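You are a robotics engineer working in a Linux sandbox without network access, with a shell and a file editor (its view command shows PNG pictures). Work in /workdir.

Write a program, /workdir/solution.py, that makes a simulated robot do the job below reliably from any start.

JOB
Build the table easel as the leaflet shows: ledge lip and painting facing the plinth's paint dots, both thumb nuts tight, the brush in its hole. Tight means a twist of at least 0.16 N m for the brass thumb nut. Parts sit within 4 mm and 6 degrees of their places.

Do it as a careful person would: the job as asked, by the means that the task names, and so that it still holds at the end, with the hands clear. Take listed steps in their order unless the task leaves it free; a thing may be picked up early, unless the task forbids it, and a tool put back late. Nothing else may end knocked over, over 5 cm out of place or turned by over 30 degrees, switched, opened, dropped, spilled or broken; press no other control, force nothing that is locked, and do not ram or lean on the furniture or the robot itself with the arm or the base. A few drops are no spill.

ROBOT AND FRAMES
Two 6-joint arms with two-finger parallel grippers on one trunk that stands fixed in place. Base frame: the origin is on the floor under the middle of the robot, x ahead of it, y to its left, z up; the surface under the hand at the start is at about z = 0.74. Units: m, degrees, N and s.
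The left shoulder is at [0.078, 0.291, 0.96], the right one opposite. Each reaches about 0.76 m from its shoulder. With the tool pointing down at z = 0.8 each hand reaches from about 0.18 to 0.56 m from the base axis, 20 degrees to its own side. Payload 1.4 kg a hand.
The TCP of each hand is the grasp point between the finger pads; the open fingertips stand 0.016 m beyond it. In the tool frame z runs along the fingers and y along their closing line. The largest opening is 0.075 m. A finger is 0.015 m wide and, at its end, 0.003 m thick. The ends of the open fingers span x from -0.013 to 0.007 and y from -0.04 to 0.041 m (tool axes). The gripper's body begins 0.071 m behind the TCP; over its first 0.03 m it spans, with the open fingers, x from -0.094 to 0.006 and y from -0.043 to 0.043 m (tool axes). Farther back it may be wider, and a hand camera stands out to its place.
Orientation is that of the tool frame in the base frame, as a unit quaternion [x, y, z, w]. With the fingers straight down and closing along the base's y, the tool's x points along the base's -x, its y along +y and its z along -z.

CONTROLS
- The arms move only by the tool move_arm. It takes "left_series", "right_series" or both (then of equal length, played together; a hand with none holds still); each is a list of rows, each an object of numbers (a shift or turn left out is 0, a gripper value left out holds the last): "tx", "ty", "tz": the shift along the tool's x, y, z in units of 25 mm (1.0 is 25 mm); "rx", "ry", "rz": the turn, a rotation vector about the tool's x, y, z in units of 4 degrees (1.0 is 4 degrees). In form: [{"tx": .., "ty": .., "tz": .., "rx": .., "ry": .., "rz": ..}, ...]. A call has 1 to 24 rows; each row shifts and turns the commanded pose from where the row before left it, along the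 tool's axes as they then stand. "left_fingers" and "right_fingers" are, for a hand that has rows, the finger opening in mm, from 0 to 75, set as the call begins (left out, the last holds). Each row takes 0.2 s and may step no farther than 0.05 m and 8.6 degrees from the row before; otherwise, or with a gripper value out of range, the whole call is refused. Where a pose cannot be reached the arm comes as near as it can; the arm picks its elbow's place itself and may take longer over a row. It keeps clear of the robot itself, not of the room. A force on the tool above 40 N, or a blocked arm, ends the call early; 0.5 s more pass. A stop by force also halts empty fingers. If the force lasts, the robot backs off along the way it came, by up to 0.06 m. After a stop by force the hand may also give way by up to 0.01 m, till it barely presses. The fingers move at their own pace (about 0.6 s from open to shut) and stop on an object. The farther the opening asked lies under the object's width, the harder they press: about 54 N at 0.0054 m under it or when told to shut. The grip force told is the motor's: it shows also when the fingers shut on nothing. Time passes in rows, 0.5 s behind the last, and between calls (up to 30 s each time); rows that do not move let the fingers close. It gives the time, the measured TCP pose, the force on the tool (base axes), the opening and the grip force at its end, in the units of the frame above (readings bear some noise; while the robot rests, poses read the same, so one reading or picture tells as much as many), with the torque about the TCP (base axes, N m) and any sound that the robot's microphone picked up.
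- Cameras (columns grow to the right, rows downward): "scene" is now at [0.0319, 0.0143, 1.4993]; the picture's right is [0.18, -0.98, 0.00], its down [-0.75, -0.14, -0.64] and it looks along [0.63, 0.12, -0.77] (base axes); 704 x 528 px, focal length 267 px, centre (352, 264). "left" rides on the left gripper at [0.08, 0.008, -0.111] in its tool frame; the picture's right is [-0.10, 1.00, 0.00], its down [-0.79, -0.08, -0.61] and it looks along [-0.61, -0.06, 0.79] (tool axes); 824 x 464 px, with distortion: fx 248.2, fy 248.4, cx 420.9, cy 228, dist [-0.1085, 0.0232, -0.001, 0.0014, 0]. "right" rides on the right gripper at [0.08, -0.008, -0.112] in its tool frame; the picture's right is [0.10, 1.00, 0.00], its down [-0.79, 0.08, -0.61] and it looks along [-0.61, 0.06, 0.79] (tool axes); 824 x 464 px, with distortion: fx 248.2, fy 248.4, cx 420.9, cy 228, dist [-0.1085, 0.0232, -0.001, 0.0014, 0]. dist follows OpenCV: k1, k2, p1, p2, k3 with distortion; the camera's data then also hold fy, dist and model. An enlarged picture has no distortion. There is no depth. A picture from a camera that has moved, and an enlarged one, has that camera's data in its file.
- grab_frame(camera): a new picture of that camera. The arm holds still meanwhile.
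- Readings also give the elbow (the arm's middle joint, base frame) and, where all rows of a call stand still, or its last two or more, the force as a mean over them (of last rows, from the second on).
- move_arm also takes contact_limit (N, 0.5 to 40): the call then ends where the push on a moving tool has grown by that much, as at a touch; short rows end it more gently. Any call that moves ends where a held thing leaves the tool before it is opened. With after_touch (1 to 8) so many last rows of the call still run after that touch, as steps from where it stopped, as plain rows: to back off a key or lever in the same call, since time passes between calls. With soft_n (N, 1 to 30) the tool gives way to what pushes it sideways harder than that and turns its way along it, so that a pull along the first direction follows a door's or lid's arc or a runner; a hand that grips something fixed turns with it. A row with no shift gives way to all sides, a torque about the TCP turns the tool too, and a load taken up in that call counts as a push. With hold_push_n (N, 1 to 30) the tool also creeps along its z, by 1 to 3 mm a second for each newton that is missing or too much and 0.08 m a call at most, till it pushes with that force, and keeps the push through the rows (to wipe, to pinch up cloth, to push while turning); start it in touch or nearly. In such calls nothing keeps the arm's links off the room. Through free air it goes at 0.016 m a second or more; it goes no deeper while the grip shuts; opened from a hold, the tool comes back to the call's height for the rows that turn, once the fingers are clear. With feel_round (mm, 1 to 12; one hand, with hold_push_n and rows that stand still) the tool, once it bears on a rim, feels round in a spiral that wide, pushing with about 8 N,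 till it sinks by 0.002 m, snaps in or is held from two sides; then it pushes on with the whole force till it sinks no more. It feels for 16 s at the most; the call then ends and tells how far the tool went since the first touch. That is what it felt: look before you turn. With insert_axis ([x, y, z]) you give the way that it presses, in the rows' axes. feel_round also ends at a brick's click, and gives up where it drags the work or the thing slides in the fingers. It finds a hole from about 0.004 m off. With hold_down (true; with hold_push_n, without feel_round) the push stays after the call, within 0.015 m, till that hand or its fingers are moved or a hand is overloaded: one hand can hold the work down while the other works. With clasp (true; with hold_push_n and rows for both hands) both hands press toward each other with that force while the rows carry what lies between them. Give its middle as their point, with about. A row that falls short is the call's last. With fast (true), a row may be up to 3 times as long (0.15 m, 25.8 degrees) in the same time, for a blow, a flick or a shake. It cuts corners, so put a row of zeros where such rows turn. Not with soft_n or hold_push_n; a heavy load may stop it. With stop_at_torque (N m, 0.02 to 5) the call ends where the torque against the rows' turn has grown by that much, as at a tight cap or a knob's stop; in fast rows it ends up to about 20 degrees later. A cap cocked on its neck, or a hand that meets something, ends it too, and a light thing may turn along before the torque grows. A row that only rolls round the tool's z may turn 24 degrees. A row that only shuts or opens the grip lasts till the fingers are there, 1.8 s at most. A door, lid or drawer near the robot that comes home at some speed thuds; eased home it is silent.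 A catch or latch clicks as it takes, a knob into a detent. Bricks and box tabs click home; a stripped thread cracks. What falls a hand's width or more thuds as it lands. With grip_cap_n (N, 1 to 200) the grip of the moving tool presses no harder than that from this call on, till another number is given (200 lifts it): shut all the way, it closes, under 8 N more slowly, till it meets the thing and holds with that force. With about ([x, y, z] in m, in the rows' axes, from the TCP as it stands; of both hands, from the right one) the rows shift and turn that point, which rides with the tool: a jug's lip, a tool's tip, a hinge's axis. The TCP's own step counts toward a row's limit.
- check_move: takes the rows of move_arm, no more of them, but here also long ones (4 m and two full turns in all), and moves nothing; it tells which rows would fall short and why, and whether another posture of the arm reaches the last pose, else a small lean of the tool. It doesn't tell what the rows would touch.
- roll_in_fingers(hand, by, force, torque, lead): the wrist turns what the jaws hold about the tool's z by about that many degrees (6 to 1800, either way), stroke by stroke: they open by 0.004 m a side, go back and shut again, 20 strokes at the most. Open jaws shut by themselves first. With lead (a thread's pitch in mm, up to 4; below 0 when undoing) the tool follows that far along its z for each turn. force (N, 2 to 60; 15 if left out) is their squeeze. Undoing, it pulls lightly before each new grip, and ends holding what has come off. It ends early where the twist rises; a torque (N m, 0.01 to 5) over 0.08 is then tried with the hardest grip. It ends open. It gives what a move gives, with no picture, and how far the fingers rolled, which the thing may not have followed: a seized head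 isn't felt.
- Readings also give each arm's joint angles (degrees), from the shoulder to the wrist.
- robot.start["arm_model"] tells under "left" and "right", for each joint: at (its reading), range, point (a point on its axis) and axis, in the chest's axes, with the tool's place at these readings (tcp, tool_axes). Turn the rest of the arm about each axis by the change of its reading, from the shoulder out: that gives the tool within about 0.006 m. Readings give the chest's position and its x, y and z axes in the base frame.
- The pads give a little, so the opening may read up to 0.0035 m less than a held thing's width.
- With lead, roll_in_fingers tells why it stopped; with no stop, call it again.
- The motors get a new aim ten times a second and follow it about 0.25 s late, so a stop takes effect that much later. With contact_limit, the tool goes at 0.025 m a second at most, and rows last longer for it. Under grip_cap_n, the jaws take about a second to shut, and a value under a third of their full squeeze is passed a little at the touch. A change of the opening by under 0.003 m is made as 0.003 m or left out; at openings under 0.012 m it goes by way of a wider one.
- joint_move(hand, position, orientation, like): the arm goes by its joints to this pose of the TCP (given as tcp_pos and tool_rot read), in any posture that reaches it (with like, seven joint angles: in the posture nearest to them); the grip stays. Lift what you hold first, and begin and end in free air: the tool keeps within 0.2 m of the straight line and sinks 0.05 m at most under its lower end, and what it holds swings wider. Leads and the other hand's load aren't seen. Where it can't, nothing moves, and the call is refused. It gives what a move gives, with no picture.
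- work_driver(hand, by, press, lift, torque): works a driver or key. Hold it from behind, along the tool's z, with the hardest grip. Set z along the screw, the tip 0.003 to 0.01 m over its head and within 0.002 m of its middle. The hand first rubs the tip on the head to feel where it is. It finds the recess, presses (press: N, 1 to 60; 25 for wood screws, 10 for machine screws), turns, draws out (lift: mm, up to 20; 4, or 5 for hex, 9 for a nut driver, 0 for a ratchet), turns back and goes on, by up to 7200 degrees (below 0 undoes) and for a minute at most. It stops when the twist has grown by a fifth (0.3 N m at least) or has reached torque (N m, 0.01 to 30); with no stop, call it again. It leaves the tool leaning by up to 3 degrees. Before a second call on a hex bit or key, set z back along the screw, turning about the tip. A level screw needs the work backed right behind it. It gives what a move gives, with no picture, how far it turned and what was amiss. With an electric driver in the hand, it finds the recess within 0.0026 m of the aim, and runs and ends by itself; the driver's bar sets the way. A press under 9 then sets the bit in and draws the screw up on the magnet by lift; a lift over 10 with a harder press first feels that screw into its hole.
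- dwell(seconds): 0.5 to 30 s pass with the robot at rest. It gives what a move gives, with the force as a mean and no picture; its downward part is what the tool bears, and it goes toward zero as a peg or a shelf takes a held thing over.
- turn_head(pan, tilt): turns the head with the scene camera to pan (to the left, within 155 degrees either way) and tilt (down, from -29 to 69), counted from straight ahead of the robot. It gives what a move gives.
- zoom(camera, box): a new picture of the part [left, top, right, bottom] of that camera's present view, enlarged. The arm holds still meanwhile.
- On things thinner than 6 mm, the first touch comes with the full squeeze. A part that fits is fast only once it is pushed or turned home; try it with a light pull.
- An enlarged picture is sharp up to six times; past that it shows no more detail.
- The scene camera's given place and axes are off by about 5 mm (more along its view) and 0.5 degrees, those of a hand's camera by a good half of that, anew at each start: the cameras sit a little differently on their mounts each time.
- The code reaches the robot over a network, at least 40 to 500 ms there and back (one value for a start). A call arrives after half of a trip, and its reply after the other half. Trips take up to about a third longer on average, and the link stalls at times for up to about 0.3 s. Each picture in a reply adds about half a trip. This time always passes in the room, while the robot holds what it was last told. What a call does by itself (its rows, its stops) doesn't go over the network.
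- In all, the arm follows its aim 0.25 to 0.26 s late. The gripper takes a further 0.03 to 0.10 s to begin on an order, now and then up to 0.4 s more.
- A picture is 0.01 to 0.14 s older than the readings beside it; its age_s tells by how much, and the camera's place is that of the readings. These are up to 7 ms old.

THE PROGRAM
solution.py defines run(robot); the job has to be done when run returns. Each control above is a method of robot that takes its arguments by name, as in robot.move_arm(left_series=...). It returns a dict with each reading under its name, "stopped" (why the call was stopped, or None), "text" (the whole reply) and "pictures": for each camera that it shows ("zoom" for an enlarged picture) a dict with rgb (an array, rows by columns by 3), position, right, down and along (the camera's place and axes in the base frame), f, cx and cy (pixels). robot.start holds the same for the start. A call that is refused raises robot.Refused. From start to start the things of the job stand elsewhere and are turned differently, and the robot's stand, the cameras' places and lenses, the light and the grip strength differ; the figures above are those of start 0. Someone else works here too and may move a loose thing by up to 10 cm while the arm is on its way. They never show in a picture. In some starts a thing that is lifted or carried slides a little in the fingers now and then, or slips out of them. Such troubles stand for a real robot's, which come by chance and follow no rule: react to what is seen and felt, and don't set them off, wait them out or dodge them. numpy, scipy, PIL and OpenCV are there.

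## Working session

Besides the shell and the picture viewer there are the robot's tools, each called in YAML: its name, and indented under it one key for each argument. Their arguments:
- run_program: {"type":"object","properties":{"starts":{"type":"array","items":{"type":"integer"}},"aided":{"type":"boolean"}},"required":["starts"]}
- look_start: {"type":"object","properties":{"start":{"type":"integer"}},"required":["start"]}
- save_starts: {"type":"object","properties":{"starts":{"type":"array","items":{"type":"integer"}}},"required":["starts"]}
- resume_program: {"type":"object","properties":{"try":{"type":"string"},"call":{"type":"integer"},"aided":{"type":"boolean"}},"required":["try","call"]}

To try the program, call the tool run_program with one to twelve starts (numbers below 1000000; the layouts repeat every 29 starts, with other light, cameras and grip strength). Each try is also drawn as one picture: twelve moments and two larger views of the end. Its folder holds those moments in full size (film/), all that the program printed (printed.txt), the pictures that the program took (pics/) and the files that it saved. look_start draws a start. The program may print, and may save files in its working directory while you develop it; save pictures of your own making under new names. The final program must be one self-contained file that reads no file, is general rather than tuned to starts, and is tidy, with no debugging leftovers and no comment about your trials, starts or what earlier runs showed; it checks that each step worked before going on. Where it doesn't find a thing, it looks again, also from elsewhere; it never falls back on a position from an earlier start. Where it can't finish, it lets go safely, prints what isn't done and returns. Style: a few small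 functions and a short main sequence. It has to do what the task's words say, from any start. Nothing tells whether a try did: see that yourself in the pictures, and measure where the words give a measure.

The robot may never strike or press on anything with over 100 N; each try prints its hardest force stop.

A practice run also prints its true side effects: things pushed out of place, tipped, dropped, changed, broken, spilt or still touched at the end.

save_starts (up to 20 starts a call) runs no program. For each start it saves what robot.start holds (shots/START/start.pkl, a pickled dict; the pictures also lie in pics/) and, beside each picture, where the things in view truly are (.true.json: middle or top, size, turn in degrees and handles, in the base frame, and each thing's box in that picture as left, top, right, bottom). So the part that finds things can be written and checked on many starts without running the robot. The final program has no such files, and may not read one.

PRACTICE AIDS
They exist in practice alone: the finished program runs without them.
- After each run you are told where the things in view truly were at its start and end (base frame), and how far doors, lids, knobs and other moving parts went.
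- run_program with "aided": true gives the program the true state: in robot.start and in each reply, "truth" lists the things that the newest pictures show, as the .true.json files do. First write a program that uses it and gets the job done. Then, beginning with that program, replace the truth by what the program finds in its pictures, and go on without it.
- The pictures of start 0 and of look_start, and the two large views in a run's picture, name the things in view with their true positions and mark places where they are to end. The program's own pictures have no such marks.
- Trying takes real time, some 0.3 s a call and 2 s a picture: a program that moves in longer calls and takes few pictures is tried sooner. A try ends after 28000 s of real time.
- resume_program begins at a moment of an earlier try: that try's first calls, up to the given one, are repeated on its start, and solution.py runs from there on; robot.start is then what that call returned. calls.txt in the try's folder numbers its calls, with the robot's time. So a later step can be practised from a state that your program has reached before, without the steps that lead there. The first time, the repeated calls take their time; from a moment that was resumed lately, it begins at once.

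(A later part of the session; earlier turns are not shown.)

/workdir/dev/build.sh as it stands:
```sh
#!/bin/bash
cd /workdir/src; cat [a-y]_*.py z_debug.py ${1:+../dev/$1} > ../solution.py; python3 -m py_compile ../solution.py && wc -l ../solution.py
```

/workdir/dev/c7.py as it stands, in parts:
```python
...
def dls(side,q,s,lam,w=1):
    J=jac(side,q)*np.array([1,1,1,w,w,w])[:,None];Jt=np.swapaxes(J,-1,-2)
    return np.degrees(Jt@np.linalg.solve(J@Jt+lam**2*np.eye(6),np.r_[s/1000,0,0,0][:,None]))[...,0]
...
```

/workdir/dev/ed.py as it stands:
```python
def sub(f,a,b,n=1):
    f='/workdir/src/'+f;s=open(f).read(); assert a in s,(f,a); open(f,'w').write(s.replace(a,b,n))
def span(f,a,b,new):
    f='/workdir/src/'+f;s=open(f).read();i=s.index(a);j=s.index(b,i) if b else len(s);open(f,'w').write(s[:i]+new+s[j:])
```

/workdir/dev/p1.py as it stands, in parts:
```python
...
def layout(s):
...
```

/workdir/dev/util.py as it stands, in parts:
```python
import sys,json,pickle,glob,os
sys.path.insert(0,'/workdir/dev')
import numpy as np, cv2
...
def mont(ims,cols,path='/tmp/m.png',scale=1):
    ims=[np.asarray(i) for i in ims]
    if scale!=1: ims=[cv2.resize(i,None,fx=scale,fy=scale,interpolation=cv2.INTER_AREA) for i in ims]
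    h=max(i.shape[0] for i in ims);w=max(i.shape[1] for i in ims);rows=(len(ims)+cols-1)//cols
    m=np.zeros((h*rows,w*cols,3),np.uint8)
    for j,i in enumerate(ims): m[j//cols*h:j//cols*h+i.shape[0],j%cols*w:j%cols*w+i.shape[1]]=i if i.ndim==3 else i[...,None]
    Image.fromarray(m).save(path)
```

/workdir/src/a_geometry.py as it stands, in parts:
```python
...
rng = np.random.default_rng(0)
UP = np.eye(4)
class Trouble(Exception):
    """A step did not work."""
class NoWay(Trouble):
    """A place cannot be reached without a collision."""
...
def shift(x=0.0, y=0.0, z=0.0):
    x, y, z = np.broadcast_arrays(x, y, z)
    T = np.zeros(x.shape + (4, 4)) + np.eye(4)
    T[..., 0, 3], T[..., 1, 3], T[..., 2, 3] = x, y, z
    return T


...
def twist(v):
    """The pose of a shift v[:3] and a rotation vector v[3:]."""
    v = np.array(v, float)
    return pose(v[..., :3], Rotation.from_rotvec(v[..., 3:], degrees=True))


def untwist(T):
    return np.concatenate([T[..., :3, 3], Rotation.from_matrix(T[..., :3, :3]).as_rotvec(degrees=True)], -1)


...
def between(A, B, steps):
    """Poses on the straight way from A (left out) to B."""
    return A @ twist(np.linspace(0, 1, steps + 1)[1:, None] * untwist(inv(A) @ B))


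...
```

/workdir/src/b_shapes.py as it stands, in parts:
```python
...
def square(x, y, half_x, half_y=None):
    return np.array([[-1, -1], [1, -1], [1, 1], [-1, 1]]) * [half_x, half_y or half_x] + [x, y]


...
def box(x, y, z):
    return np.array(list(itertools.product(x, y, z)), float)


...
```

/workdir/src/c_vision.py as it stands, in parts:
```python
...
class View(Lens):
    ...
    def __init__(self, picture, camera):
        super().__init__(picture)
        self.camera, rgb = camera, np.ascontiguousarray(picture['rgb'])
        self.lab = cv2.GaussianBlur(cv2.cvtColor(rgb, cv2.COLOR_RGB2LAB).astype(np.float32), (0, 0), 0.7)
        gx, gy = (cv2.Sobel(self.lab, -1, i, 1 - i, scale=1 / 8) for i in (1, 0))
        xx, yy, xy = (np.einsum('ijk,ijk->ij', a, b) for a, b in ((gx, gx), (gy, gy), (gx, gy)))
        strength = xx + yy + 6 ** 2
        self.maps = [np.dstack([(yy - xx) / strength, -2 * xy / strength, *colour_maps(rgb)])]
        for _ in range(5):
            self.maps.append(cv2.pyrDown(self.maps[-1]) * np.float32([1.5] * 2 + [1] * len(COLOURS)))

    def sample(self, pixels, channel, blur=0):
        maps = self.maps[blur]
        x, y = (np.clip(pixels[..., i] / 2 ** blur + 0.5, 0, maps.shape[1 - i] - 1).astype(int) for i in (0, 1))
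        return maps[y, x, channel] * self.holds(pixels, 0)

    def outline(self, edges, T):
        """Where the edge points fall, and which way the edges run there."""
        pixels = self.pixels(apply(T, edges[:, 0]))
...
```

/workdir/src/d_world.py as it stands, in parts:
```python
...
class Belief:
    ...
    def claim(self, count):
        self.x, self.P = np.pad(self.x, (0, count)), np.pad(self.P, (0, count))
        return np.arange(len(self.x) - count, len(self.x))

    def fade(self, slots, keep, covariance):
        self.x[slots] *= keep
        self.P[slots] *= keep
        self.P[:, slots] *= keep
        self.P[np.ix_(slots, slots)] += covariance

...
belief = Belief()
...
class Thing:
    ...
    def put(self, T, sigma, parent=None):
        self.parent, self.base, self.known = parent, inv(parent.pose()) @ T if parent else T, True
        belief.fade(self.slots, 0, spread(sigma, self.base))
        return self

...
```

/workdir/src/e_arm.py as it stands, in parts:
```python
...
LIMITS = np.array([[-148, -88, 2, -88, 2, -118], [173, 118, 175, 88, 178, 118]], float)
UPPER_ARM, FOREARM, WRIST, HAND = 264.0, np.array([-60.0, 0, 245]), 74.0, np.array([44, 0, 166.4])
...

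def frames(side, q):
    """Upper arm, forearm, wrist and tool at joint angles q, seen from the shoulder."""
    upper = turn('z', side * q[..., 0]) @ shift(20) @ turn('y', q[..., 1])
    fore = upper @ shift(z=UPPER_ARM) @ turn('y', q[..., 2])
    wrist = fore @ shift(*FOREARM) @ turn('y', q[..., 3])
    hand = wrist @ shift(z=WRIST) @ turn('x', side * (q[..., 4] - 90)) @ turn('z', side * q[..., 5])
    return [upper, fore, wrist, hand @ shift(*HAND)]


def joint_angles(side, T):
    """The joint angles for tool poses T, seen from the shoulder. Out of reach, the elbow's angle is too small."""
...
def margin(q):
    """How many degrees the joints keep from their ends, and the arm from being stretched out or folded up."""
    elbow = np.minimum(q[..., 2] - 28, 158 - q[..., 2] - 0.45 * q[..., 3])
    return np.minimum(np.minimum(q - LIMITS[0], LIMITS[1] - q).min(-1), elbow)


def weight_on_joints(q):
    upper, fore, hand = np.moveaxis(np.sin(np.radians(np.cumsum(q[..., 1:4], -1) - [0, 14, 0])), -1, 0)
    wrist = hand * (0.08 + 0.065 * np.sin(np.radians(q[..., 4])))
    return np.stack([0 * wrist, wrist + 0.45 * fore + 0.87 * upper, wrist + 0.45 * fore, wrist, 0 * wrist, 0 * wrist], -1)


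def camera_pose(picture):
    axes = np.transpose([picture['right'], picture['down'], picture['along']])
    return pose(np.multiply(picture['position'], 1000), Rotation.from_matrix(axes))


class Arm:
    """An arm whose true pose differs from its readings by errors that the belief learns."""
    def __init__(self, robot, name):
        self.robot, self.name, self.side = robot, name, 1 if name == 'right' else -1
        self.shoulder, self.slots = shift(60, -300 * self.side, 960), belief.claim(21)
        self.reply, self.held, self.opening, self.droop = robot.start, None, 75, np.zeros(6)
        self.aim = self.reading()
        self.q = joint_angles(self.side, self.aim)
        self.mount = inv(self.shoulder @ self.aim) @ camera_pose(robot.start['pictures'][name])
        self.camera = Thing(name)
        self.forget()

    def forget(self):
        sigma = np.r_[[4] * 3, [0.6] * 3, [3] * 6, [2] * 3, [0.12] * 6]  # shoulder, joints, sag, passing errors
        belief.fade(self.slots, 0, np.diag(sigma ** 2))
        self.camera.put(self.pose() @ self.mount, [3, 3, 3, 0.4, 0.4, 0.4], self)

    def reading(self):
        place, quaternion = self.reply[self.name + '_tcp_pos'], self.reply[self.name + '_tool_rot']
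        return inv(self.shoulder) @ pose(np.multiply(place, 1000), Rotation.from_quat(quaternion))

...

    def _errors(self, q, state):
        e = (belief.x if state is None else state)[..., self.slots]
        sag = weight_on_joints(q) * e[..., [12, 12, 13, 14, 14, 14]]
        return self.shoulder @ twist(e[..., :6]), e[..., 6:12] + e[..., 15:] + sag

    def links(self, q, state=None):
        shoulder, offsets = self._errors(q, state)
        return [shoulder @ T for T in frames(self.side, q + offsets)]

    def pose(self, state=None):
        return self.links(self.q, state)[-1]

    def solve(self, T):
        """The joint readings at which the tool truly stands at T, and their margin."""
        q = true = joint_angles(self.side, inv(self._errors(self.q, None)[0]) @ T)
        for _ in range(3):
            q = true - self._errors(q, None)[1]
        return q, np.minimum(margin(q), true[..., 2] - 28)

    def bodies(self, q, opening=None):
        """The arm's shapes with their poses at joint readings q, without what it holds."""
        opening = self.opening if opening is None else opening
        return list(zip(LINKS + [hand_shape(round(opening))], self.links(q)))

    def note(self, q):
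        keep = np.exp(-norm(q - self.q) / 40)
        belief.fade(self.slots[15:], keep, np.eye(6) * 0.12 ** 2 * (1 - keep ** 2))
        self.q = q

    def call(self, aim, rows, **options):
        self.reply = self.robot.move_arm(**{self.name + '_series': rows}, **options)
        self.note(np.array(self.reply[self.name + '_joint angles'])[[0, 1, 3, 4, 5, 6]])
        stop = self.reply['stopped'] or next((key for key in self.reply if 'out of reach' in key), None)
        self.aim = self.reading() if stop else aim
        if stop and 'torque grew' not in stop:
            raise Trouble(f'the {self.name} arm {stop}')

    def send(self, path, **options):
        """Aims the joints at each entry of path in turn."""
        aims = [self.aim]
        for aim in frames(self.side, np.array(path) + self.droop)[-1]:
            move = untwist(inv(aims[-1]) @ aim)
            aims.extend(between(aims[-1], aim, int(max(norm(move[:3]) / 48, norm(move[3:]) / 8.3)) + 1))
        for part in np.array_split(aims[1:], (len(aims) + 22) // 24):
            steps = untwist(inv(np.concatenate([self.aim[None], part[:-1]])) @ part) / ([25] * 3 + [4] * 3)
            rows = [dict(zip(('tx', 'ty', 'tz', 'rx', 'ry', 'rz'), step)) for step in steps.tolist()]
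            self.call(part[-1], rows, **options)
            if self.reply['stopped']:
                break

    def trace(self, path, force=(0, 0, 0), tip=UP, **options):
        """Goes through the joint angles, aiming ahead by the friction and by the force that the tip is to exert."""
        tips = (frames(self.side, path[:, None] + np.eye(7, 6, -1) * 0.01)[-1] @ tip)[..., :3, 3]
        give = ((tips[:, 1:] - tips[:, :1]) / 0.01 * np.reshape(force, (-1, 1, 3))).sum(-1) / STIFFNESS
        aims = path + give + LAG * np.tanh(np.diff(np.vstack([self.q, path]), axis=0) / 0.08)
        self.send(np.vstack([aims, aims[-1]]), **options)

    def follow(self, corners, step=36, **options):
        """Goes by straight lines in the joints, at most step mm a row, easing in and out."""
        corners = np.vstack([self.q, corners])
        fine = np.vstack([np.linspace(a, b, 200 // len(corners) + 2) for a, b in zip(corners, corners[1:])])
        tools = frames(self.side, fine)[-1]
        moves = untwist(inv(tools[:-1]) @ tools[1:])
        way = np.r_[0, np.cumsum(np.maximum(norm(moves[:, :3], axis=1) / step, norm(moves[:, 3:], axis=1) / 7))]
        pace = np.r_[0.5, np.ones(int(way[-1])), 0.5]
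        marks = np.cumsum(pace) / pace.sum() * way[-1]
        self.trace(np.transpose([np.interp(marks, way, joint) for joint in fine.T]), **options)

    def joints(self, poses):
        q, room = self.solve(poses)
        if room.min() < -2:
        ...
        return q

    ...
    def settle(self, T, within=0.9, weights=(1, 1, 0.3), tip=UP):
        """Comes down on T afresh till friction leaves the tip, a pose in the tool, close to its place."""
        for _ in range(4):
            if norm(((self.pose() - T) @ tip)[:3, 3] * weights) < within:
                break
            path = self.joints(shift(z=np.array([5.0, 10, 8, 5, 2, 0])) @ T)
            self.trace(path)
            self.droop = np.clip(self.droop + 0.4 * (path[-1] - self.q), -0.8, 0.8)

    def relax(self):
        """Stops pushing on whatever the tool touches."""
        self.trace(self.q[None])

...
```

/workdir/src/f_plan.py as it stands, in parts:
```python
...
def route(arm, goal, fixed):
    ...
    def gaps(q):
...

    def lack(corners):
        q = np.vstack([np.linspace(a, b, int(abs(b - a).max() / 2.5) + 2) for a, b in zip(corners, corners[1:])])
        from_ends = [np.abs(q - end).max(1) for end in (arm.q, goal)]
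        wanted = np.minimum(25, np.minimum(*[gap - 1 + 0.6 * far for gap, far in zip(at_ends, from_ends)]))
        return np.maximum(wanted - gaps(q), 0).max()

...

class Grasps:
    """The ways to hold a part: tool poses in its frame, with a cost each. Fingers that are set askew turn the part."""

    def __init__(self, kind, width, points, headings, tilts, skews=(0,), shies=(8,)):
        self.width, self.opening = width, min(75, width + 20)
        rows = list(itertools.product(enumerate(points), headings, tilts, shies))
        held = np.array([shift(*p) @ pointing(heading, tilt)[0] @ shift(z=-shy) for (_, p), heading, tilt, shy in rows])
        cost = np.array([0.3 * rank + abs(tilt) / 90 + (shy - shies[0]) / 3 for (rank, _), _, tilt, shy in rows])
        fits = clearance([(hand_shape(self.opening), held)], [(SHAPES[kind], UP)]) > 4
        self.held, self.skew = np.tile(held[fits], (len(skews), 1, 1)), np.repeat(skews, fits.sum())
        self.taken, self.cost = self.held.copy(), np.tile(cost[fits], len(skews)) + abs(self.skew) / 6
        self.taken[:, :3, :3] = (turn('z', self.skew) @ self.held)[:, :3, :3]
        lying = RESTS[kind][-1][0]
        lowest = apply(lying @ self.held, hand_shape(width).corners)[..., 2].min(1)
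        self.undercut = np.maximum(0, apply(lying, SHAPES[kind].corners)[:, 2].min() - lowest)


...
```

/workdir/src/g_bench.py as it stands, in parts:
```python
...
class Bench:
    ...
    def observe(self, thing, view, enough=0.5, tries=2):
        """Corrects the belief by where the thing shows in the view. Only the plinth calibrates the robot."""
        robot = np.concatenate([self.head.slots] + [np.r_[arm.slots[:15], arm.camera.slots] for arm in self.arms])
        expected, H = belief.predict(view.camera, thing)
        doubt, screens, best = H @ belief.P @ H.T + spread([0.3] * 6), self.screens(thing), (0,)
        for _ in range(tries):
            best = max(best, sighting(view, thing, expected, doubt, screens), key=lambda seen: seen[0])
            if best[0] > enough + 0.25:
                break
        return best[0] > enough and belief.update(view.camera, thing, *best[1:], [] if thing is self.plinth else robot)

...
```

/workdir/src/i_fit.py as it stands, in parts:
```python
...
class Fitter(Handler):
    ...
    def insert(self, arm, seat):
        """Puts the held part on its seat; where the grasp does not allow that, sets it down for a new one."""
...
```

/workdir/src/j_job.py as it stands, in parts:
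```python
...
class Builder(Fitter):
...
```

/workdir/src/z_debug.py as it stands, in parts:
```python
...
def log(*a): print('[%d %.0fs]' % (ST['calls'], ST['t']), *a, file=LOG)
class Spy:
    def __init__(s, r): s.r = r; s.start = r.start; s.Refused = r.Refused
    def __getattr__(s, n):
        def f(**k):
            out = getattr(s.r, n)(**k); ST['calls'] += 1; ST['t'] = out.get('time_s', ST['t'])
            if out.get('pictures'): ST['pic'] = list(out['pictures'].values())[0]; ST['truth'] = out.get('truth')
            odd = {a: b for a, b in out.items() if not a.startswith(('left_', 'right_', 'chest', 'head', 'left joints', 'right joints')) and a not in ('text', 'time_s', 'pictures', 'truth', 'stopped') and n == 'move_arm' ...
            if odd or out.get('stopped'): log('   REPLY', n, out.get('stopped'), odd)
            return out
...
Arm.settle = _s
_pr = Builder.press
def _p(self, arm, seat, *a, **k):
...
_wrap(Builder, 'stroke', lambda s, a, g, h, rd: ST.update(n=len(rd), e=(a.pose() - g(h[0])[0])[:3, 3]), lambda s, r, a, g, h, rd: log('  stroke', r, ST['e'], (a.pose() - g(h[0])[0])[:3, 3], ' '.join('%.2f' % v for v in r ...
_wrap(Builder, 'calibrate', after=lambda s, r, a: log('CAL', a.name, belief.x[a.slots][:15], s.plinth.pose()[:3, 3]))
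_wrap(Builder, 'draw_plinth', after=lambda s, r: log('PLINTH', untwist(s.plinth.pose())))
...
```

```bash
cd /workdir/dev; cp -r ../src ../src_029; cat p1.py off.py | head -60; cat > /tmp/e.py <<'EOF'
import sys; sys.path.insert(0,'/workdir/dev')
from ed import *
sub('e_arm.py','''def camera_pose(picture):''','''def joint_response(side, q):
    """How many degrees the joints turn for each mm that the tool is shifted, damped near the stretched arm."""
    upper, fore, wrist, tool = frames(side, q)
    hinges = np.stack([upper * 0 + UP, upper, fore, wrist] + [tool @ shift(*-HAND)] * 2, -3)
    axes = np.stack([side * hinges[..., 0, :3, 2], upper[..., :3, 1], fore[..., :3, 1], wrist[..., :3, 1],
                     side * wrist[..., :3, 0], side * tool[..., :3, 2]], -2)
    moves = np.concatenate([np.cross(axes, tool[..., None, :3, 3] - hinges[..., :3, 3]) / 1000, axes], -1)
    return np.degrees(np.linalg.solve(moves @ np.swapaxes(moves, -1, -2) + 0.018 ** 2 * np.eye(6), moves[..., :3])) / 1000


def camera_pose(picture):''')
sub('e_arm.py','''

def frames(side, q):''','''WRIST_SHIFT = np.array([[4.2, 0, -0.77], [0, 2.9, 0], [0, -0.77, 0]])  # what the arm makes up for a degree's wrist error


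def frames(side, q):''')
sub('e_arm.py','belief.claim(21)','belief.claim(24)')
span('e_arm.py','        sigma = np.r_[[4] * 3','    def reading(self)','''        shoulder, joints, sag, offset, passing = [2] * 3 + [0.6] * 3, [0.4] * 3 + [4, 2, 2.5], [0.7] * 3, [2] * 3, [0.12] * 6
        belief.fade(self.slots, 0, np.diag(np.square(shoulder + joints + sag + offset + passing)))
        self.camera.put(self.pose() @ self.mount, [2.5, 2.5, 4, 0.3, 0.3, 0.3], self)

''')
span('e_arm.py','    def _errors(self','    def links(self','''    def _errors(self, q, state=None):
        """The shoulder's true pose, the errors of the joints, and the shift of the tool that is part of them."""
        e = (belief.x if state is None else state)[..., self.slots]
        sag = weight_on_joints(q) * e[..., [12, 12, 13, 14, 14, 14]]
        offset = e[..., 9:12] @ WRIST_SHIFT * [1, self.side, 1] + e[..., 15:18]
        bent = (joint_response(self.side, q) @ offset[..., None])[..., 0]
        return self.shoulder @ twist(e[..., :6]), e[..., 6:12] + e[..., 18:] + sag + bent, offset

''')
sub('e_arm.py','shoulder, offsets = self._errors(q, state)','shoulder, offsets, _ = self._errors(q, state)')
span('e_arm.py','        q = true = joint_angles(self.side, inv(self._errors','    def bodies(self','''        shoulder, _, offset = self._errors(self.q)
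        wanted, back = np.reshape(inv(shoulder) @ T, (-1, 4, 4)), shift(*-offset)
        plain = joint_angles(self.side, back @ wanted)
        q = plain - belief.x[self.slots[6:12]]
        room, left = margin(q), np.flatnonzero(margin(q) > -12)
        for _ in range(8):
            true = q[left] + self._errors(q[left])[1]
            got = frames(self.side, true)[-1]
            miss = norm((got - wanted[left])[:, :3] * [100, 100, 100, 1], axis=(1, 2))
            room[left] = np.minimum(np.minimum(margin(q[left]), margin(true) + 4), 30 - 20 * miss)
            q[left] += np.clip(plain[left] - joint_angles(self.side, back @ got), -8, 8)
            left = left[(miss > 0.3) & (margin(q[left]) > -8)]
            if not len(left):
                break
        return q.reshape(T.shape[:-2] + (6,)), room.reshape(T.shape[:-2])

''')
sub('e_arm.py','belief.fade(self.slots[15:]','belief.fade(self.slots[18:]')
sub('g_bench.py','arm.slots[:15]','arm.slots[:18]')
sub('z_debug.py','belief.x[a.slots][:15]','belief.x[a.slots][:18]')
EOF
python3 /tmp/e.py; cat > t4.py <<'EOF'
from p1 import *
import off
S,W=layout(0)
class R: start=S
for trial in range(6):
    belief.__init__();a=Arm(R,'right' if trial%2 else 'left')
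    e=rng.multivariate_normal(belief.x,belief.P)*(1.5 if trial>3 else 1);belief.x[:]=e
    q=rng.uniform([-60,-20,30,-60,30,-110],[60,100,140,85,150,110],(3000,6));q=q[margin(q)>2]
    T=a.links(q)[-1];t0=time.time();q2,room=a.solve(T);t1=time.time()-t0
    err=norm((a.links(q2)[-1]-T)[:,:3,3],axis=1);tr=q+a._errors(q)[1];ok=(margin(tr)>0)
    print(a._errors(q)[2],'t %.3f'%t1,len(q),ok.sum(),'room>2: %d'%(room[ok]>2).sum(),'err %.2f'%err[room>-2].max(),'dq %.1f'%abs(q2-q)[room>2].max(), 'lost elbow',np.percentile(q[ok&(room<0),2],[10,50,90]) if (ok&(room<0)).any() else '')
import c7
print(abs(joint_response(1,q[:5])@[10,5,3]-c7.dls(1,q[:5],np.array([10,5,3.]),0.018)).max(),abs(joint_response(-1,q[:5])@[10,5,3]-c7.dls(-1,q[:5],np.array([10,5,3.]),0.018)).max())
EOF
export OMP_NUM_THREADS=1 OPENBLAS_NUM_THREADS=1; python3 t4.py 2>&1 | tail -20
```

```text
from off import *
class R: pass
def layout(s):
    S=pickle.load(open(f'../shots/{s}/start.pkl','rb'));ts=[]
    for f in glob.glob(f'../shots/{s}/pics/*.true.json'):
        d=json.load(open(f));ts+=d if isinstance(d,list) else d['things']
    tr=[]
    for t in truth(ts):
        if not any(t[0]==u[0] and norm(t[1][:3,3]-u[1][:3,3])<3 for u in tr): tr.append(t)
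    W=[[k,T] for k,T,t in tr]
    g=lambda k:[T for a,T in W if a==k]
    if not g('plinth'): W.append(['plinth',shift(425,95,766)])
    for w in W:
        if w[0]=='upright': w[1]=shift(*w[1][:3,3])@turn('z',yaw(g('upright board')[0]) if g('upright board') else 0)@turn('x',90)
    P=g('plinth')[0]
    W+=[['room',shift(P[0,3],P[1,3],740)],['deck',np.eye(4)]]
    if not g('leaflet'): W.append(['leaflet',shift(P[0,3]+310,P[1,3],740)])
    return S,W
STEPS=[('upright',shift(25,85,80),40),('upright',shift(25,-85,80),40),('spacer',shift(25,85,12),190),('spacer',shift(25,-85,12),190),('ledge',shift(25,0,32),166),('canvas',shift(25,0,84),20),('clamp bar',shift(25,0,136),62),('rail',shift(25,0,166),30),('nut',shift(25,85,178.5),20),('nut',shift(25,-85,178.5),20),('brush',shift(-45,-85,44.5),35)]
SYM={'upright':range(0,360,90),'spacer':range(0,360,90),'clamp bar':(0,180),'rail':(0,180),'nut':range(0,360,30),'brush':range(0,360,30)}
if __name__=='__main__':
  X=float(sys.argv[1])
  for s in map(int,sys.argv[2:]):
    S,W=layout(s);belief.__init__();r=R();r.start=S;arms=[Arm(r,h) for h in('left','right')]
    pl=[w for w in W if w[0]=='plinth'][0];line='%d (%d %d)'%(s,*pl[1][:2,3]);pl[1]=shift(min(X,pl[1][0,3]),pl[1][1,3],766);t0=time.time()
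    loose=[w for w in W if w[0] in GRASPS]
    for k,G,above in STEPS:
        c=[w for w in loose if w[0]==k]
        if not c: line+=' | %s -'%k[:3];W.append([k,pl[1]@G]);continue
        w=max(c,key=lambda w:w[1][1,3]-w[1][0,3]*.3);loose=[v for v in loose if v is not w]
        fixed=[(SHAPES[a],T) for a,T in W if T is not w[1]];best=(np.inf,);pk=pc=''
        for a in arms:
            c1=pick_costs(a,k,w[1],fixed)
            if np.isfinite(c1).any(): pk+=a.name[0]
            for y in SYM.get(k,[0]):
                c2,low=place_costs(a,k,pl[1]@G@turn('z',y),above,fixed,np.isfinite(c1))
                i=np.argmin(c1+c2)
                if (c1+c2)[i]<best[0]: best=((c1+c2)[i],a.name[0],low[i],GRASPS[k].taken[i])
        if np.isfinite(best[0]): line+=' | %s %s%.1f'%(k[:3],best[1],best[0])+(' h%.0f'%best[2] if best[2] else '')
        else:
            for a in arms:
                if any(np.isfinite(place_costs(a,k,pl[1]@G@turn('z',y),above,fixed)[0]).any() for y in list(SYM.get(k,[0]))[:1]): pc+=a.name[0]
            line+=' | %s X(%s>%s)'%(k[:3],pk,pc)
        w[1]=pl[1]@G
    print(line,'%.0fs'%(time.time()-t0),flush=True)
from util import *
import time
for f in sorted(glob.glob('/workdir/src/[a-y]_*.py')): exec(compile(open(f).read(),f,'exec'))
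def campose(p): return pose(np.array(p['position'])*1000,Rotation.from_matrix(np.array([p['right'],p['down'],p['along']]).T))
KIND={'assembly leaflet':'leaflet','easel plinth':'plinth','easel upright':'upright','square spacer':'spacer','easel ledge':'ledge','painted canvas':'canvas','grooved clamp bar':'clamp bar','top rail':'rail','brass thumb nut':'nut','chubby brush':'brush','ledge board':'bar board','upright board':'upright board'}
def truth(ts):
    out=[]
    for t in ts:
        k=KIND.get(t['name'])
        if not k: continue
        c=np.array(t['centre'])*1000;T=shift(*c)@turn('z',t['yaw']+90)
        if k=='plinth': T=T@shift(z=13)
        if k=='ledge': T=T@shift(11,0,-2)
        if 'board' in k: T[2,3]=740;T=T@(shift(131) if 'bar' in k else shift(120,-60))
        if k=='upright': T=T@turn('x',90)
[33.95 -6.98 -4.58] t 0.038 2898 2439 room>2: 2416 err 0.86 dq 26.0 lost elbow [31.13 38.32 55.99]
[-17.57   1.35  -0.83] t 0.029 2900 2898 room>2: 2853 err 0.09 dq 35.7 lost elbow [32.06 38.54 53.75]
[-12.14  -1.75   3.9 ] t 0.029 2892 2888 room>2: 2852 err 0.15 dq 180.1 lost elbow [32.7  39.93 51.55]
[ 7.75  7.36 -0.83] t 0.031 2890 2797 room>2: 2742 err 0.25 dq 178.8 lost elbow [32.22 37.98 54.54]
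[ 1.43 -8.35  4.17] t 0.029 2899 2845 room>2: 2812 err 0.13 dq 182.0 lost elbow [34.17 39.   59.72]
[ -1.79 -20.21  -6.85] t 0.030 2906 2874 room>2: 2832 err 0.16 dq 0.2 lost elbow [32.37 36.44 52.84]
6.262298418668877e-05 3.166125074693937e-05
```

```bash
cd /workdir; for s in 1 9; do echo == $s; awk '/STEP 9/,0' runs/029_start$s/log.txt | head -16 | cut -c1-230; done; echo == 6; awk '/STEP 8/,0' runs/029_start6/log.txt | head -12 | cut -c1-230; grep -l "left the tool\|slipped" runs/0[012]*/log.txt; cat runs/029_start1/printed.txt | head -20
```

```text
== 1
[346 599s] STEP 9 fit ['canvas'] cpu 40
[346 599s]   choose canvas [577.0 297.8 798.0] 0.0 3.7 left tilt 40 skew 16
[350 608s]   obs canvas left v141 OK 0.86 [0.2 1.1 -0.5 0.3 -0.0 0.5] -> [577.4 298.4 797.8]
[352 611s]   obs canvas left v142 OK 0.87 [-0.6 -1.6 -0.2 0.3 0.2 -0.1] -> [577.1 298.2 797.9]
[357 621s]   settle 4 [2.6 -0.0 0.7] [-0.6 -0.3 0.4] droop [-0.5 0.3 -0.8 0.8 0.7 -0.5]
[361 627s]   obs canvas left v143 OK 0.87 [0.1 -0.9 -8.3 -0.9 -0.1 0.2] -> [572.3 299.4 820.7]
[361 627s] PICKED canvas left w 11.0 [-0.1 -16.8 39.2]
[362 627s]   obs plinth scene v144 OK 0.87 [-0.1 -0.1 -0.2 -0.0 -0.0 -0.0] -> [362.8 -6.4 766.0]
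[365 639s]    REPLY move_arm stopped in row 10 (left hand): the held thing left the tool; the commanded pose is now the measured one {'heard': 'thud', 'stopped in row 10 (left hand)': 'the held thing left the tool; the commanded p
[365 639s] TROUBLE the left arm stopped in row 10 (left hand): the held thing left the tool; the commanded pose is now the measured one ['carry', 'go', 'follow', 'trace', 'send', 'call']
[368 641s]   search canvas left v145 0.00 None
[370 646s]   search canvas scene v146 0.26 None
[374 646s]   search canvas scene v147 0.42 None
[376 653s]   search canvas right v151 0.44 None
[378 656s]   search canvas right v152 0.32 None
[381 664s]   search canvas left v153 0.35 None
== 9
[279 504s] STEP 9 fit ['canvas'] cpu 34
[279 504s]   choose canvas [474.6 443.1 798.0] 0.0 0.1 left tilt 10 skew 0
[283 516s]   obs canvas left v126 OK 0.92 [1.1 1.2 0.6 0.6 -0.3 0.3] -> [475.2 443.5 797.8]
[285 518s]   obs canvas left v127 OK 0.94 [1.5 -1.9 1.0 0.4 -0.2 -0.3] -> [475.1 443.2 798.0]
[286 521s]   settle 0 [0.2 1.1 1.0] [-0.1 -0.1 -0.1] droop [0.3 0.1 -0.8 0.6 0.1 0.4]
[289 524s]   obs canvas left v128 OK 0.93 [1.1 -2.0 0.1 -0.0 -0.2 -0.0] -> [472.7 442.5 831.9]
[289 524s] PICKED canvas left w 11.0 [-0.3 4.2 37.3]
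[290 524s]   obs plinth scene v129 OK 0.87 [-0.0 -0.5 0.0 -0.1 0.1 -0.0] -> [368.9 149.7 766.0]
[292 536s]    REPLY move_arm stopped in row 14 (left hand): the held thing left the tool; the commanded pose is now the measured one {'heard': 'thud', 'stopped in row 14 (left hand)': 'the held thing left the tool; the commanded p
[292 536s] TROUBLE the left arm stopped in row 14 (left hand): the held thing left the tool; the commanded pose is now the measured one ['carry', 'go', 'follow', 'trace', 'send', 'call']
[295 538s]   search canvas left v130 0.00 None
[297 543s]   search canvas scene v131 0.35 None
[301 543s]   search canvas scene v132 0.41 None
[303 551s]   search canvas left v136 0.00 None
[305 555s]   search canvas left v137 0.52 None
[308 565s]   search canvas right v138 0.00 None
== 6
[233 465s] STEP 8 fit ['ledge'] cpu 29
[233 465s]   choose ledge [314.7 378.3 763.6] 0.0 1.9 left tilt 5 skew 0
[237 474s]   obs ledge left v88 OK 0.65 [-0.3 5.3 0.9 0.8 0.3 0.2] -> [314.2 382.2 764.0]
[239 477s]   obs ledge left v89 OK 0.71 [-0.4 1.0 1.0 0.0 0.0 0.0] -> [314.1 382.4 764.4]
[240 479s]   settle 0 [0.2 -1.6 -0.4] [-0.5 -0.1 0.1] droop [-0.1 -0.1 -0.0 0.1 0.0 -0.0]
[243 484s]   obs ledge left v90 OK 0.66 [0.6 -1.1 -0.0 0.2 0.2 0.1] -> [312.2 382.3 799.4]
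[243 484s] PICKED ledge left w 53.8 [-10.9 14.9 8.4]
[244 484s]   obs plinth scene v91 OK 0.89 [-0.2 0.7 -0.1 -0.0 0.0 -0.0] -> [355.5 95.9 766.0]
[247 494s]   obs ledge left v92 OK 0.65 [0.3 -0.5 -0.2 -0.1 -0.1 -0.1] -> [377.7 100.0 972.4]
[251 498s]   obs upright left v93 FAIL 0.00 [0.0 0.0 -0.0 0.0 -0.0 -0.0] -> [380.5 10.6 846.2]
[251 498s]   obs upright right v94 OK 0.85 [-2.2 1.6 -1.3 -0.3 -0.2 0.3] -> [380.2 11.0 846.2]
[251 498s]   obs upright scene v95 OK 0.89 [0.1 -0.1 -0.0 0.1 -0.0 0.0] -> [380.1 10.9 846.2]
runs/029_start1/log.txt
runs/029_start3/log.txt
runs/029_start5/log.txt
runs/029_start6/log.txt
runs/029_start9/log.txt
Stopped: the canvas was not found. Not done: canvas, clamp bar, top rail, first nut, second nut, brush, moving the hands away
9 troubles
```

```bash
cd /workdir/dev; ls ../shots | tr '\n' ' '; cat util.py | head -30; python3 - <<'EOF'
from util import *
ims=[]
for s in (2,6,7,13):
    f=glob.glob(f'../shots/{s}/pics/*scene.png')[0]; im=Image.open(f).convert('RGB'); ims.append(im.crop((150,110,620,360)).resize((846,450),Image.LANCZOS))
mont(ims,2,scale=1)
EOF
```

```text
0 1 10 11 12 13 14 15 16 17 18 19 2 3 4 5 6 7 8 9 import sys,json,pickle,glob,os
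sys.path.insert(0,'/workdir/dev')
import numpy as np, cv2
from PIL import Image
np.set_printoptions(precision=2,suppress=True,linewidth=170)
def loadpic(path):
    d=json.load(open(path.replace('.png','.json')))
    d['rgb']=np.array(Image.open(path).convert('RGB'))
    return d
def proj(p,X):
    R=np.array([p['right'],p['down'],p['along']]); c=(X-np.array(p['position']))@R.T
    x,y=c[...,0]/c[...,2],c[...,1]/c[...,2]
    if 'dist' in p:
        k1,k2,p1,p2,k3=p['dist'];r=x*x+y*y;g=1+k1*r+k2*r*r
        x,y=x*g+2*p1*x*y+p2*(r+2*x*x),y*g+p1*(r+2*y*y)+2*p2*x*y
    return np.stack([p['f']*x+p['cx'],p.get('fy',p['f'])*y+p['cy']],-1)
def ortho(p,c,z,hx,hy,res=0.00025):
    xs=c[0]+np.arange(hx,-hx,-res);ys=c[1]+np.arange(hy,-hy,-res)
    X=np.stack([*np.meshgrid(xs,ys,indexing='ij'),np.full((len(xs),len(ys)),z)],-1)
    u=proj(p,X).astype(np.float32)
    return cv2.remap(p['rgb'],u[...,0],u[...,1],cv2.INTER_CUBIC)
def mont(ims,cols,path='/tmp/m.png',scale=1):
    ims=[np.asarray(i) for i in ims]
    if scale!=1: ims=[cv2.resize(i,None,fx=scale,fy=scale,interpolation=cv2.INTER_AREA) for i in ims]
    h=max(i.shape[0] for i in ims);w=max(i.shape[1] for i in ims);rows=(len(ims)+cols-1)//cols
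    m=np.zeros((h*rows,w*cols,3),np.uint8)
    for j,i in enumerate(ims): m[j//cols*h:j//cols*h+i.shape[0],j%cols*w:j%cols*w+i.shape[1]]=i if i.ndim==3 else i[...,None]
    Image.fromarray(m).save(path)
```

View /tmp/m.png

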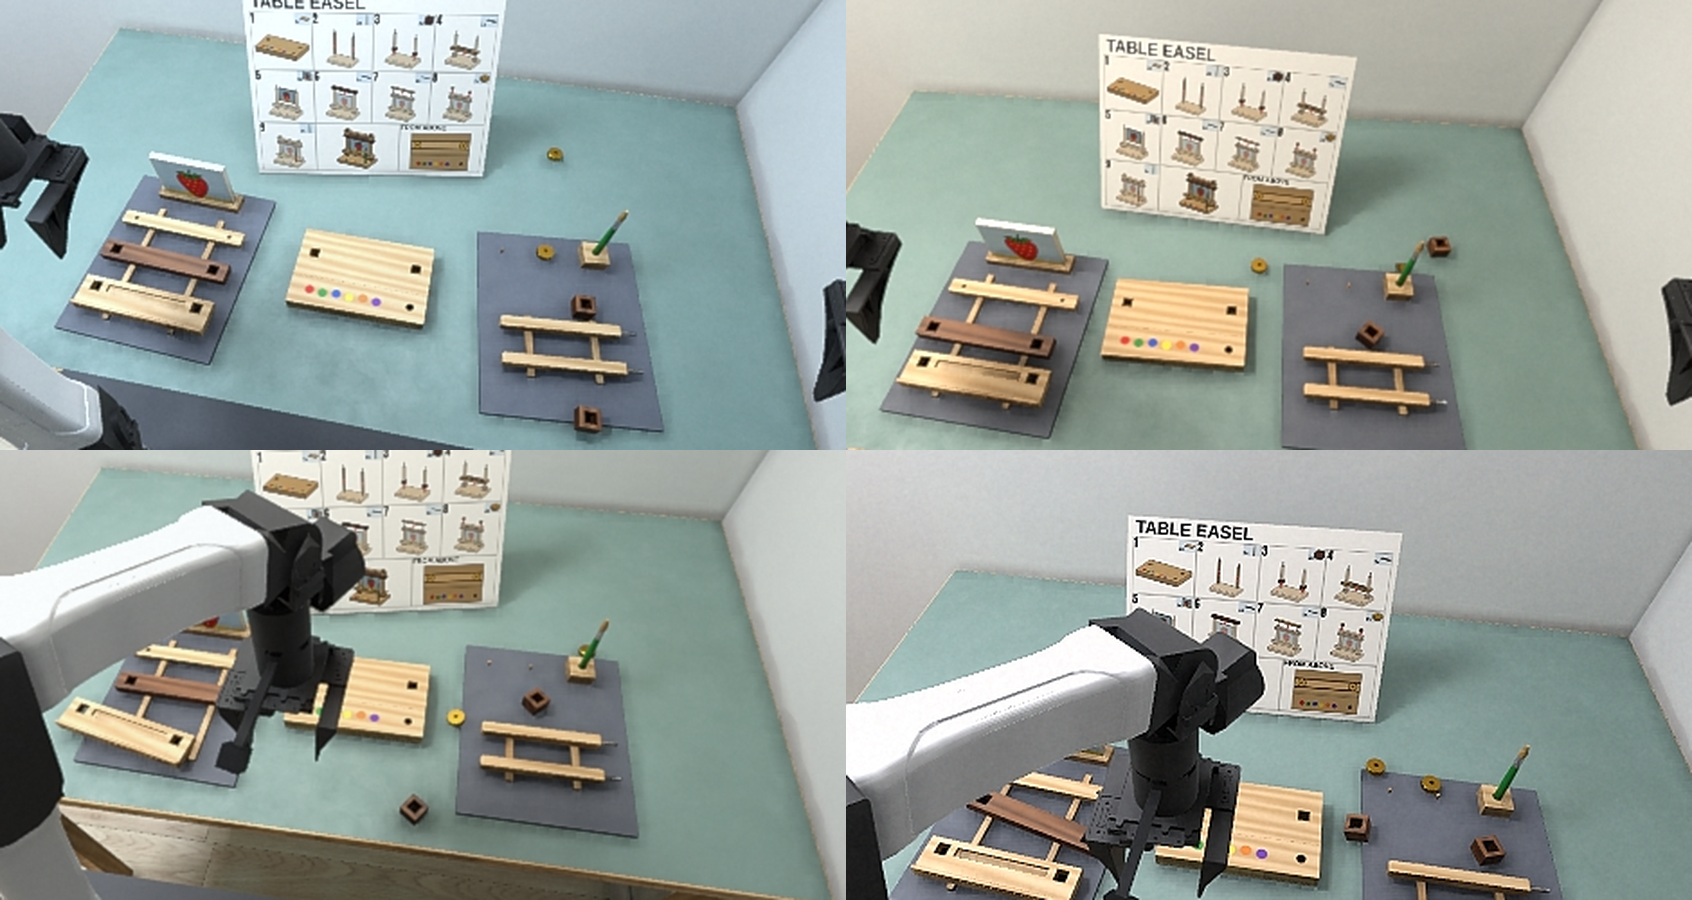

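```bash
cd /workdir/dev; cat > /tmp/e.py <<'EOF'
import sys; sys.path.insert(0,'/workdir/dev')
from ed import *
span('f_plan.py','    def lack(corners):','class Grasps:','''    def wanted(q):
        return np.minimum(25, np.minimum(*[gap - 1 + 0.6 * abs(q - end).max(1) for gap, end in zip(at_ends, ends)]))

    def vias(end, other):
        """The end itself, and free places above it, nearer the robot, and round about."""
        raised, room = arm.solve(shift(*box((0, -70), [0], (25, 60, 110, 170, 240)).T) @ arm.links(end)[-1])
        swung = rng.normal([0, -0.5, -0.2, 0.3, 0, 0], [0.3, 0.4, 0.5, 0.5, 0.3, 0.3], (24, 6))
        swung = end + np.linspace(5, 60, 24)[:, None] * swung + rng.uniform(0, 0.4, (24, 1)) * (other - end)
        q = np.vstack([raised[room > 3], np.clip(swung, LIMITS[0] + [8, 45, 45, 5, 12, 5], LIMITS[1] - 10)])
        return [tuple(joints) for joints in [end, *q[(gaps(q) > wanted(q)) & (margin(q) > 0)]]]

    @functools.cache
    def lack(a, b):
        q = np.linspace(a, b, int(abs(np.subtract(a, b)).max() / 2.5) + 2)
        return max(0, (wanted(q) - gaps(q)).max())

    ends, best = np.array([arm.q, goal]), (14, None)
    at_ends = gaps(ends)
    ways = [(tuple(arm.q), a, b, tuple(goal)) for a, b in itertools.product(vias(*ends), vias(*ends[::-1]))]
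    ways.sort(key=lambda way: norm(np.diff(way, axis=0) * [1, 1, 1, 0.7, 0.6, 0.25], axis=1).sum())
    for way in ways:
        legs = (way[:2], way[2:], way[1:3])
        if all(lack(*leg) < best[0] for leg in legs):
            best = max(lack(*leg) for leg in legs), way
        if best[0] < 0.5 or lack.cache_info().currsize > 250:
            break
    if best[1] is None:
        raise NoWay(f'no free way for the {arm.name} arm')
    return np.array(best[1][1:])


''')
# pacing by the joints' errors
sub('e_arm.py','''        aims = [self.aim]
        for aim in frames(self.side, np.array(path) + self.droop)[-1]:
            move = untwist(inv(aims[-1]) @ aim)
            aims.extend(between(aims[-1], aim, int(max(norm(move[:3]) / 48, norm(move[3:]) / 8.3)) + 1))
''','''        aims = [self.aim]
        for aim, bend in zip(frames(self.side, path + self.droop)[-1], self.bends(np.vstack([self.q, path]))):
            move = untwist(inv(aims[-1]) @ aim)
            aims.extend(between(aims[-1], aim, int(max(norm(move[:3]) / 48, norm(move[3:]) / 8.3, bend)) + 1))
''')
sub('e_arm.py','''    def send(self''','''    def bends(self, path):
        """How many degrees the joints' errors change from step to step. They follow at about one degree a row."""
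        return abs(np.diff(self._errors(path)[1], axis=0)).max(1)

    def send(self''')
sub('e_arm.py','''        way = np.r_[0, np.cumsum(np.maximum(norm(moves[:, :3], axis=1) / step, norm(moves[:, 3:], axis=1) / 7))]
''','''        rows = np.max([norm(moves[:, :3], axis=1) / step, norm(moves[:, 3:], axis=1) / 7, self.bends(fine) / 0.85], 0)
        way = np.r_[0, np.cumsum(rows)]
''')
sub('e_arm.py','''            raise Trouble(f'the {self.name} arm {stop}')''','''            raise (NoWay if 'would meet' in stop else Trouble)(f'the {self.name} arm {stop}')''')
span('e_arm.py','        for _ in range(4):\n            if norm(((self.pose()','    def relax','''        for _ in range(5):
            if norm(((self.pose() - T) @ tip)[:3, 3] * weights) < within:
                break
            path = self.joints(shift(z=np.array([5.0, 10, 8, 5, 2, 0])) @ T)
            self.trace(path)
            if norm((self.pose() - T)[:3, 3]) > 14:
                break
            self.droop = np.clip(self.droop + 0.6 * (path[-1] - self.q), -2.5, 2.5)

''')
sub('z_debug.py','''_pr = Builder.press''','''_tr = Arm.trace
def _t(self, path, force=(0, 0, 0), *a, **k):
    q0 = self.q
    try: return _tr(self, path, force, *a, **k)
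    finally:
        with open('moves.pkl', 'ab') as f: pickle.dump(dict(call=ST['calls'], t=ST['t'], arm=self.name, q0=q0, path=np.float32(path[-4:]), aim=joint_angles(self.side, self.aim), q=self.q, droop=self.droop, force=np.abs(force).max(), held=self.held and self.held.kind, by=[f.name for f in traceback.extract_stack()[-4:-1]], ft=self.reply[self.name + '_ft_force'], stop=self.reply.get('stopped'), x=belief.x[self.slots]), f)
Arm.trace = _t
_pr = Builder.press''')
sub('z_debug.py','''log('   REPLY', n, out.get('stopped'), odd)''','''log('   REPLY', n, str(out.get('stopped'))[:90], {a: b for a, b in odd.items() if not a.startswith('stopped')}, [(h, out[h + '_joint angles'], out[h + '_ft_force']) for h in ('left', 'right') if h + '_series' in k and 'torque grew' not in str(out.get('stopped'))])''')
EOF
python3 /tmp/e.py; grep -h "would meet" ../runs/029*/log.txt | grep REPLY | cut -c1-330 | head -5; python3 - <<'EOF'
from util import *
for s in range(20):
    seen=[]
    for f in glob.glob(f'../shots/{s}/pics/*.true.json'):
        d=json.load(open(f));d=d if isinstance(d,list) else d['things']
        for t in d:
            if 'nut' in t['name'] or 'spacer' in t['name']:
                c=tuple(np.round(np.array(t['centre'])*1000).astype(int))
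                if c not in [u[0] for u in seen]: seen.append((c,t))
    print(s,' '.join('%s(%d,%d,%d)%s'%(t['name'].split()[-1][0],*c,'' if not t.get('tilt') else ' tilt%d'%t['tilt']) for c,t in seen))
print(t)
EOF
```

```text
[193 344s]    REPLY move_arm None {'left hand out of reach, approached as far as the arm can': "row 19 (row 19: the arm would meet the robot's body; short by 0.003 m and 0.0 degrees)", 'the left forearm leant on something, up to 5 N': ''}
[486 737s]    REPLY move_arm None {'right hand out of reach, approached as far as the arm can': "row 17 (row 17: the arm would meet the robot's body; short by 0.01 m and 3.0 degrees)"}
0 s(298,166,752) s(480,-169,760) n(337,46,747) n(602,-174,755)
1 s(353,-36,752) s(505,-325,760) n(455,-151,747) n(662,-326,747)
2 s(256,-261,760) s(435,-259,760) n(764,-216,747) n(529,-198,755)
3 s(305,-85,752) s(482,-297,760) n(589,-118,747) n(666,-351,747)
4 s(231,124,752) s(455,-175,760) n(267,-161,755) n(623,-210,747)
5 s(642,-445,752) s(482,-314,760) n(623,130,747) n(674,-279,747)
6 s(623,-350,752) s(429,-210,760) n(554,-32,747) n(572,-283,752) tilt48
7 s(339,-14,752) s(550,-190,760) n(506,-66,749) tilt11 n(674,-282,749) tilt11
8 s(747,-324,752) s(505,-325,760) n(547,-169,752) tilt52 n(667,-345,747)
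9 s(409,1,752) s(381,-183,760) n(644,-85,747) n(551,-198,747)
10 s(248,-7,752) s(419,-231,760) n(541,-85,747) n(598,-272,747)
11 s(367,46,752) s(405,-125,760) n(630,-62,747) n(557,-130,747)
12 s(556,-317,760) s(423,-253,760) n(249,-197,755) n(612,-209,747)
13 s(547,-116,758) tilt21 s(537,-292,760) n(662,-144,755) n(642,-225,755)
14 s(269,-46,752) s(429,-306,760) n(281,10,747) n(563,-285,755)
15 s(336,-154,760) s(491,-312,760) n(480,-109,747) n(661,-290,747)
16 s(512,-113,757) tilt21 s(483,-229,760) n(317,-133,755) n(651,-248,747)
17 s(494,-124,752) s(390,-277,760) n(231,-299,755) n(574,-314,747)
18 s(348,-62,756) tilt17 s(387,-213,760) n(218,-22,747) n(573,-213,747)
19 s(189,117,752) s(405,-275,760) n(524,-356,749) tilt11 n(571,-290,747)
{'name': 'easel leaflet', 'centre': [0.664, 0.035, 0.873], 'size': [0.42, 0.193, 0.265], 'yaw': -87.0, 'tilt': 0, 'foot_top_z': [0.74, 1.005], 'box': [284, 241, 548, 432]}
```

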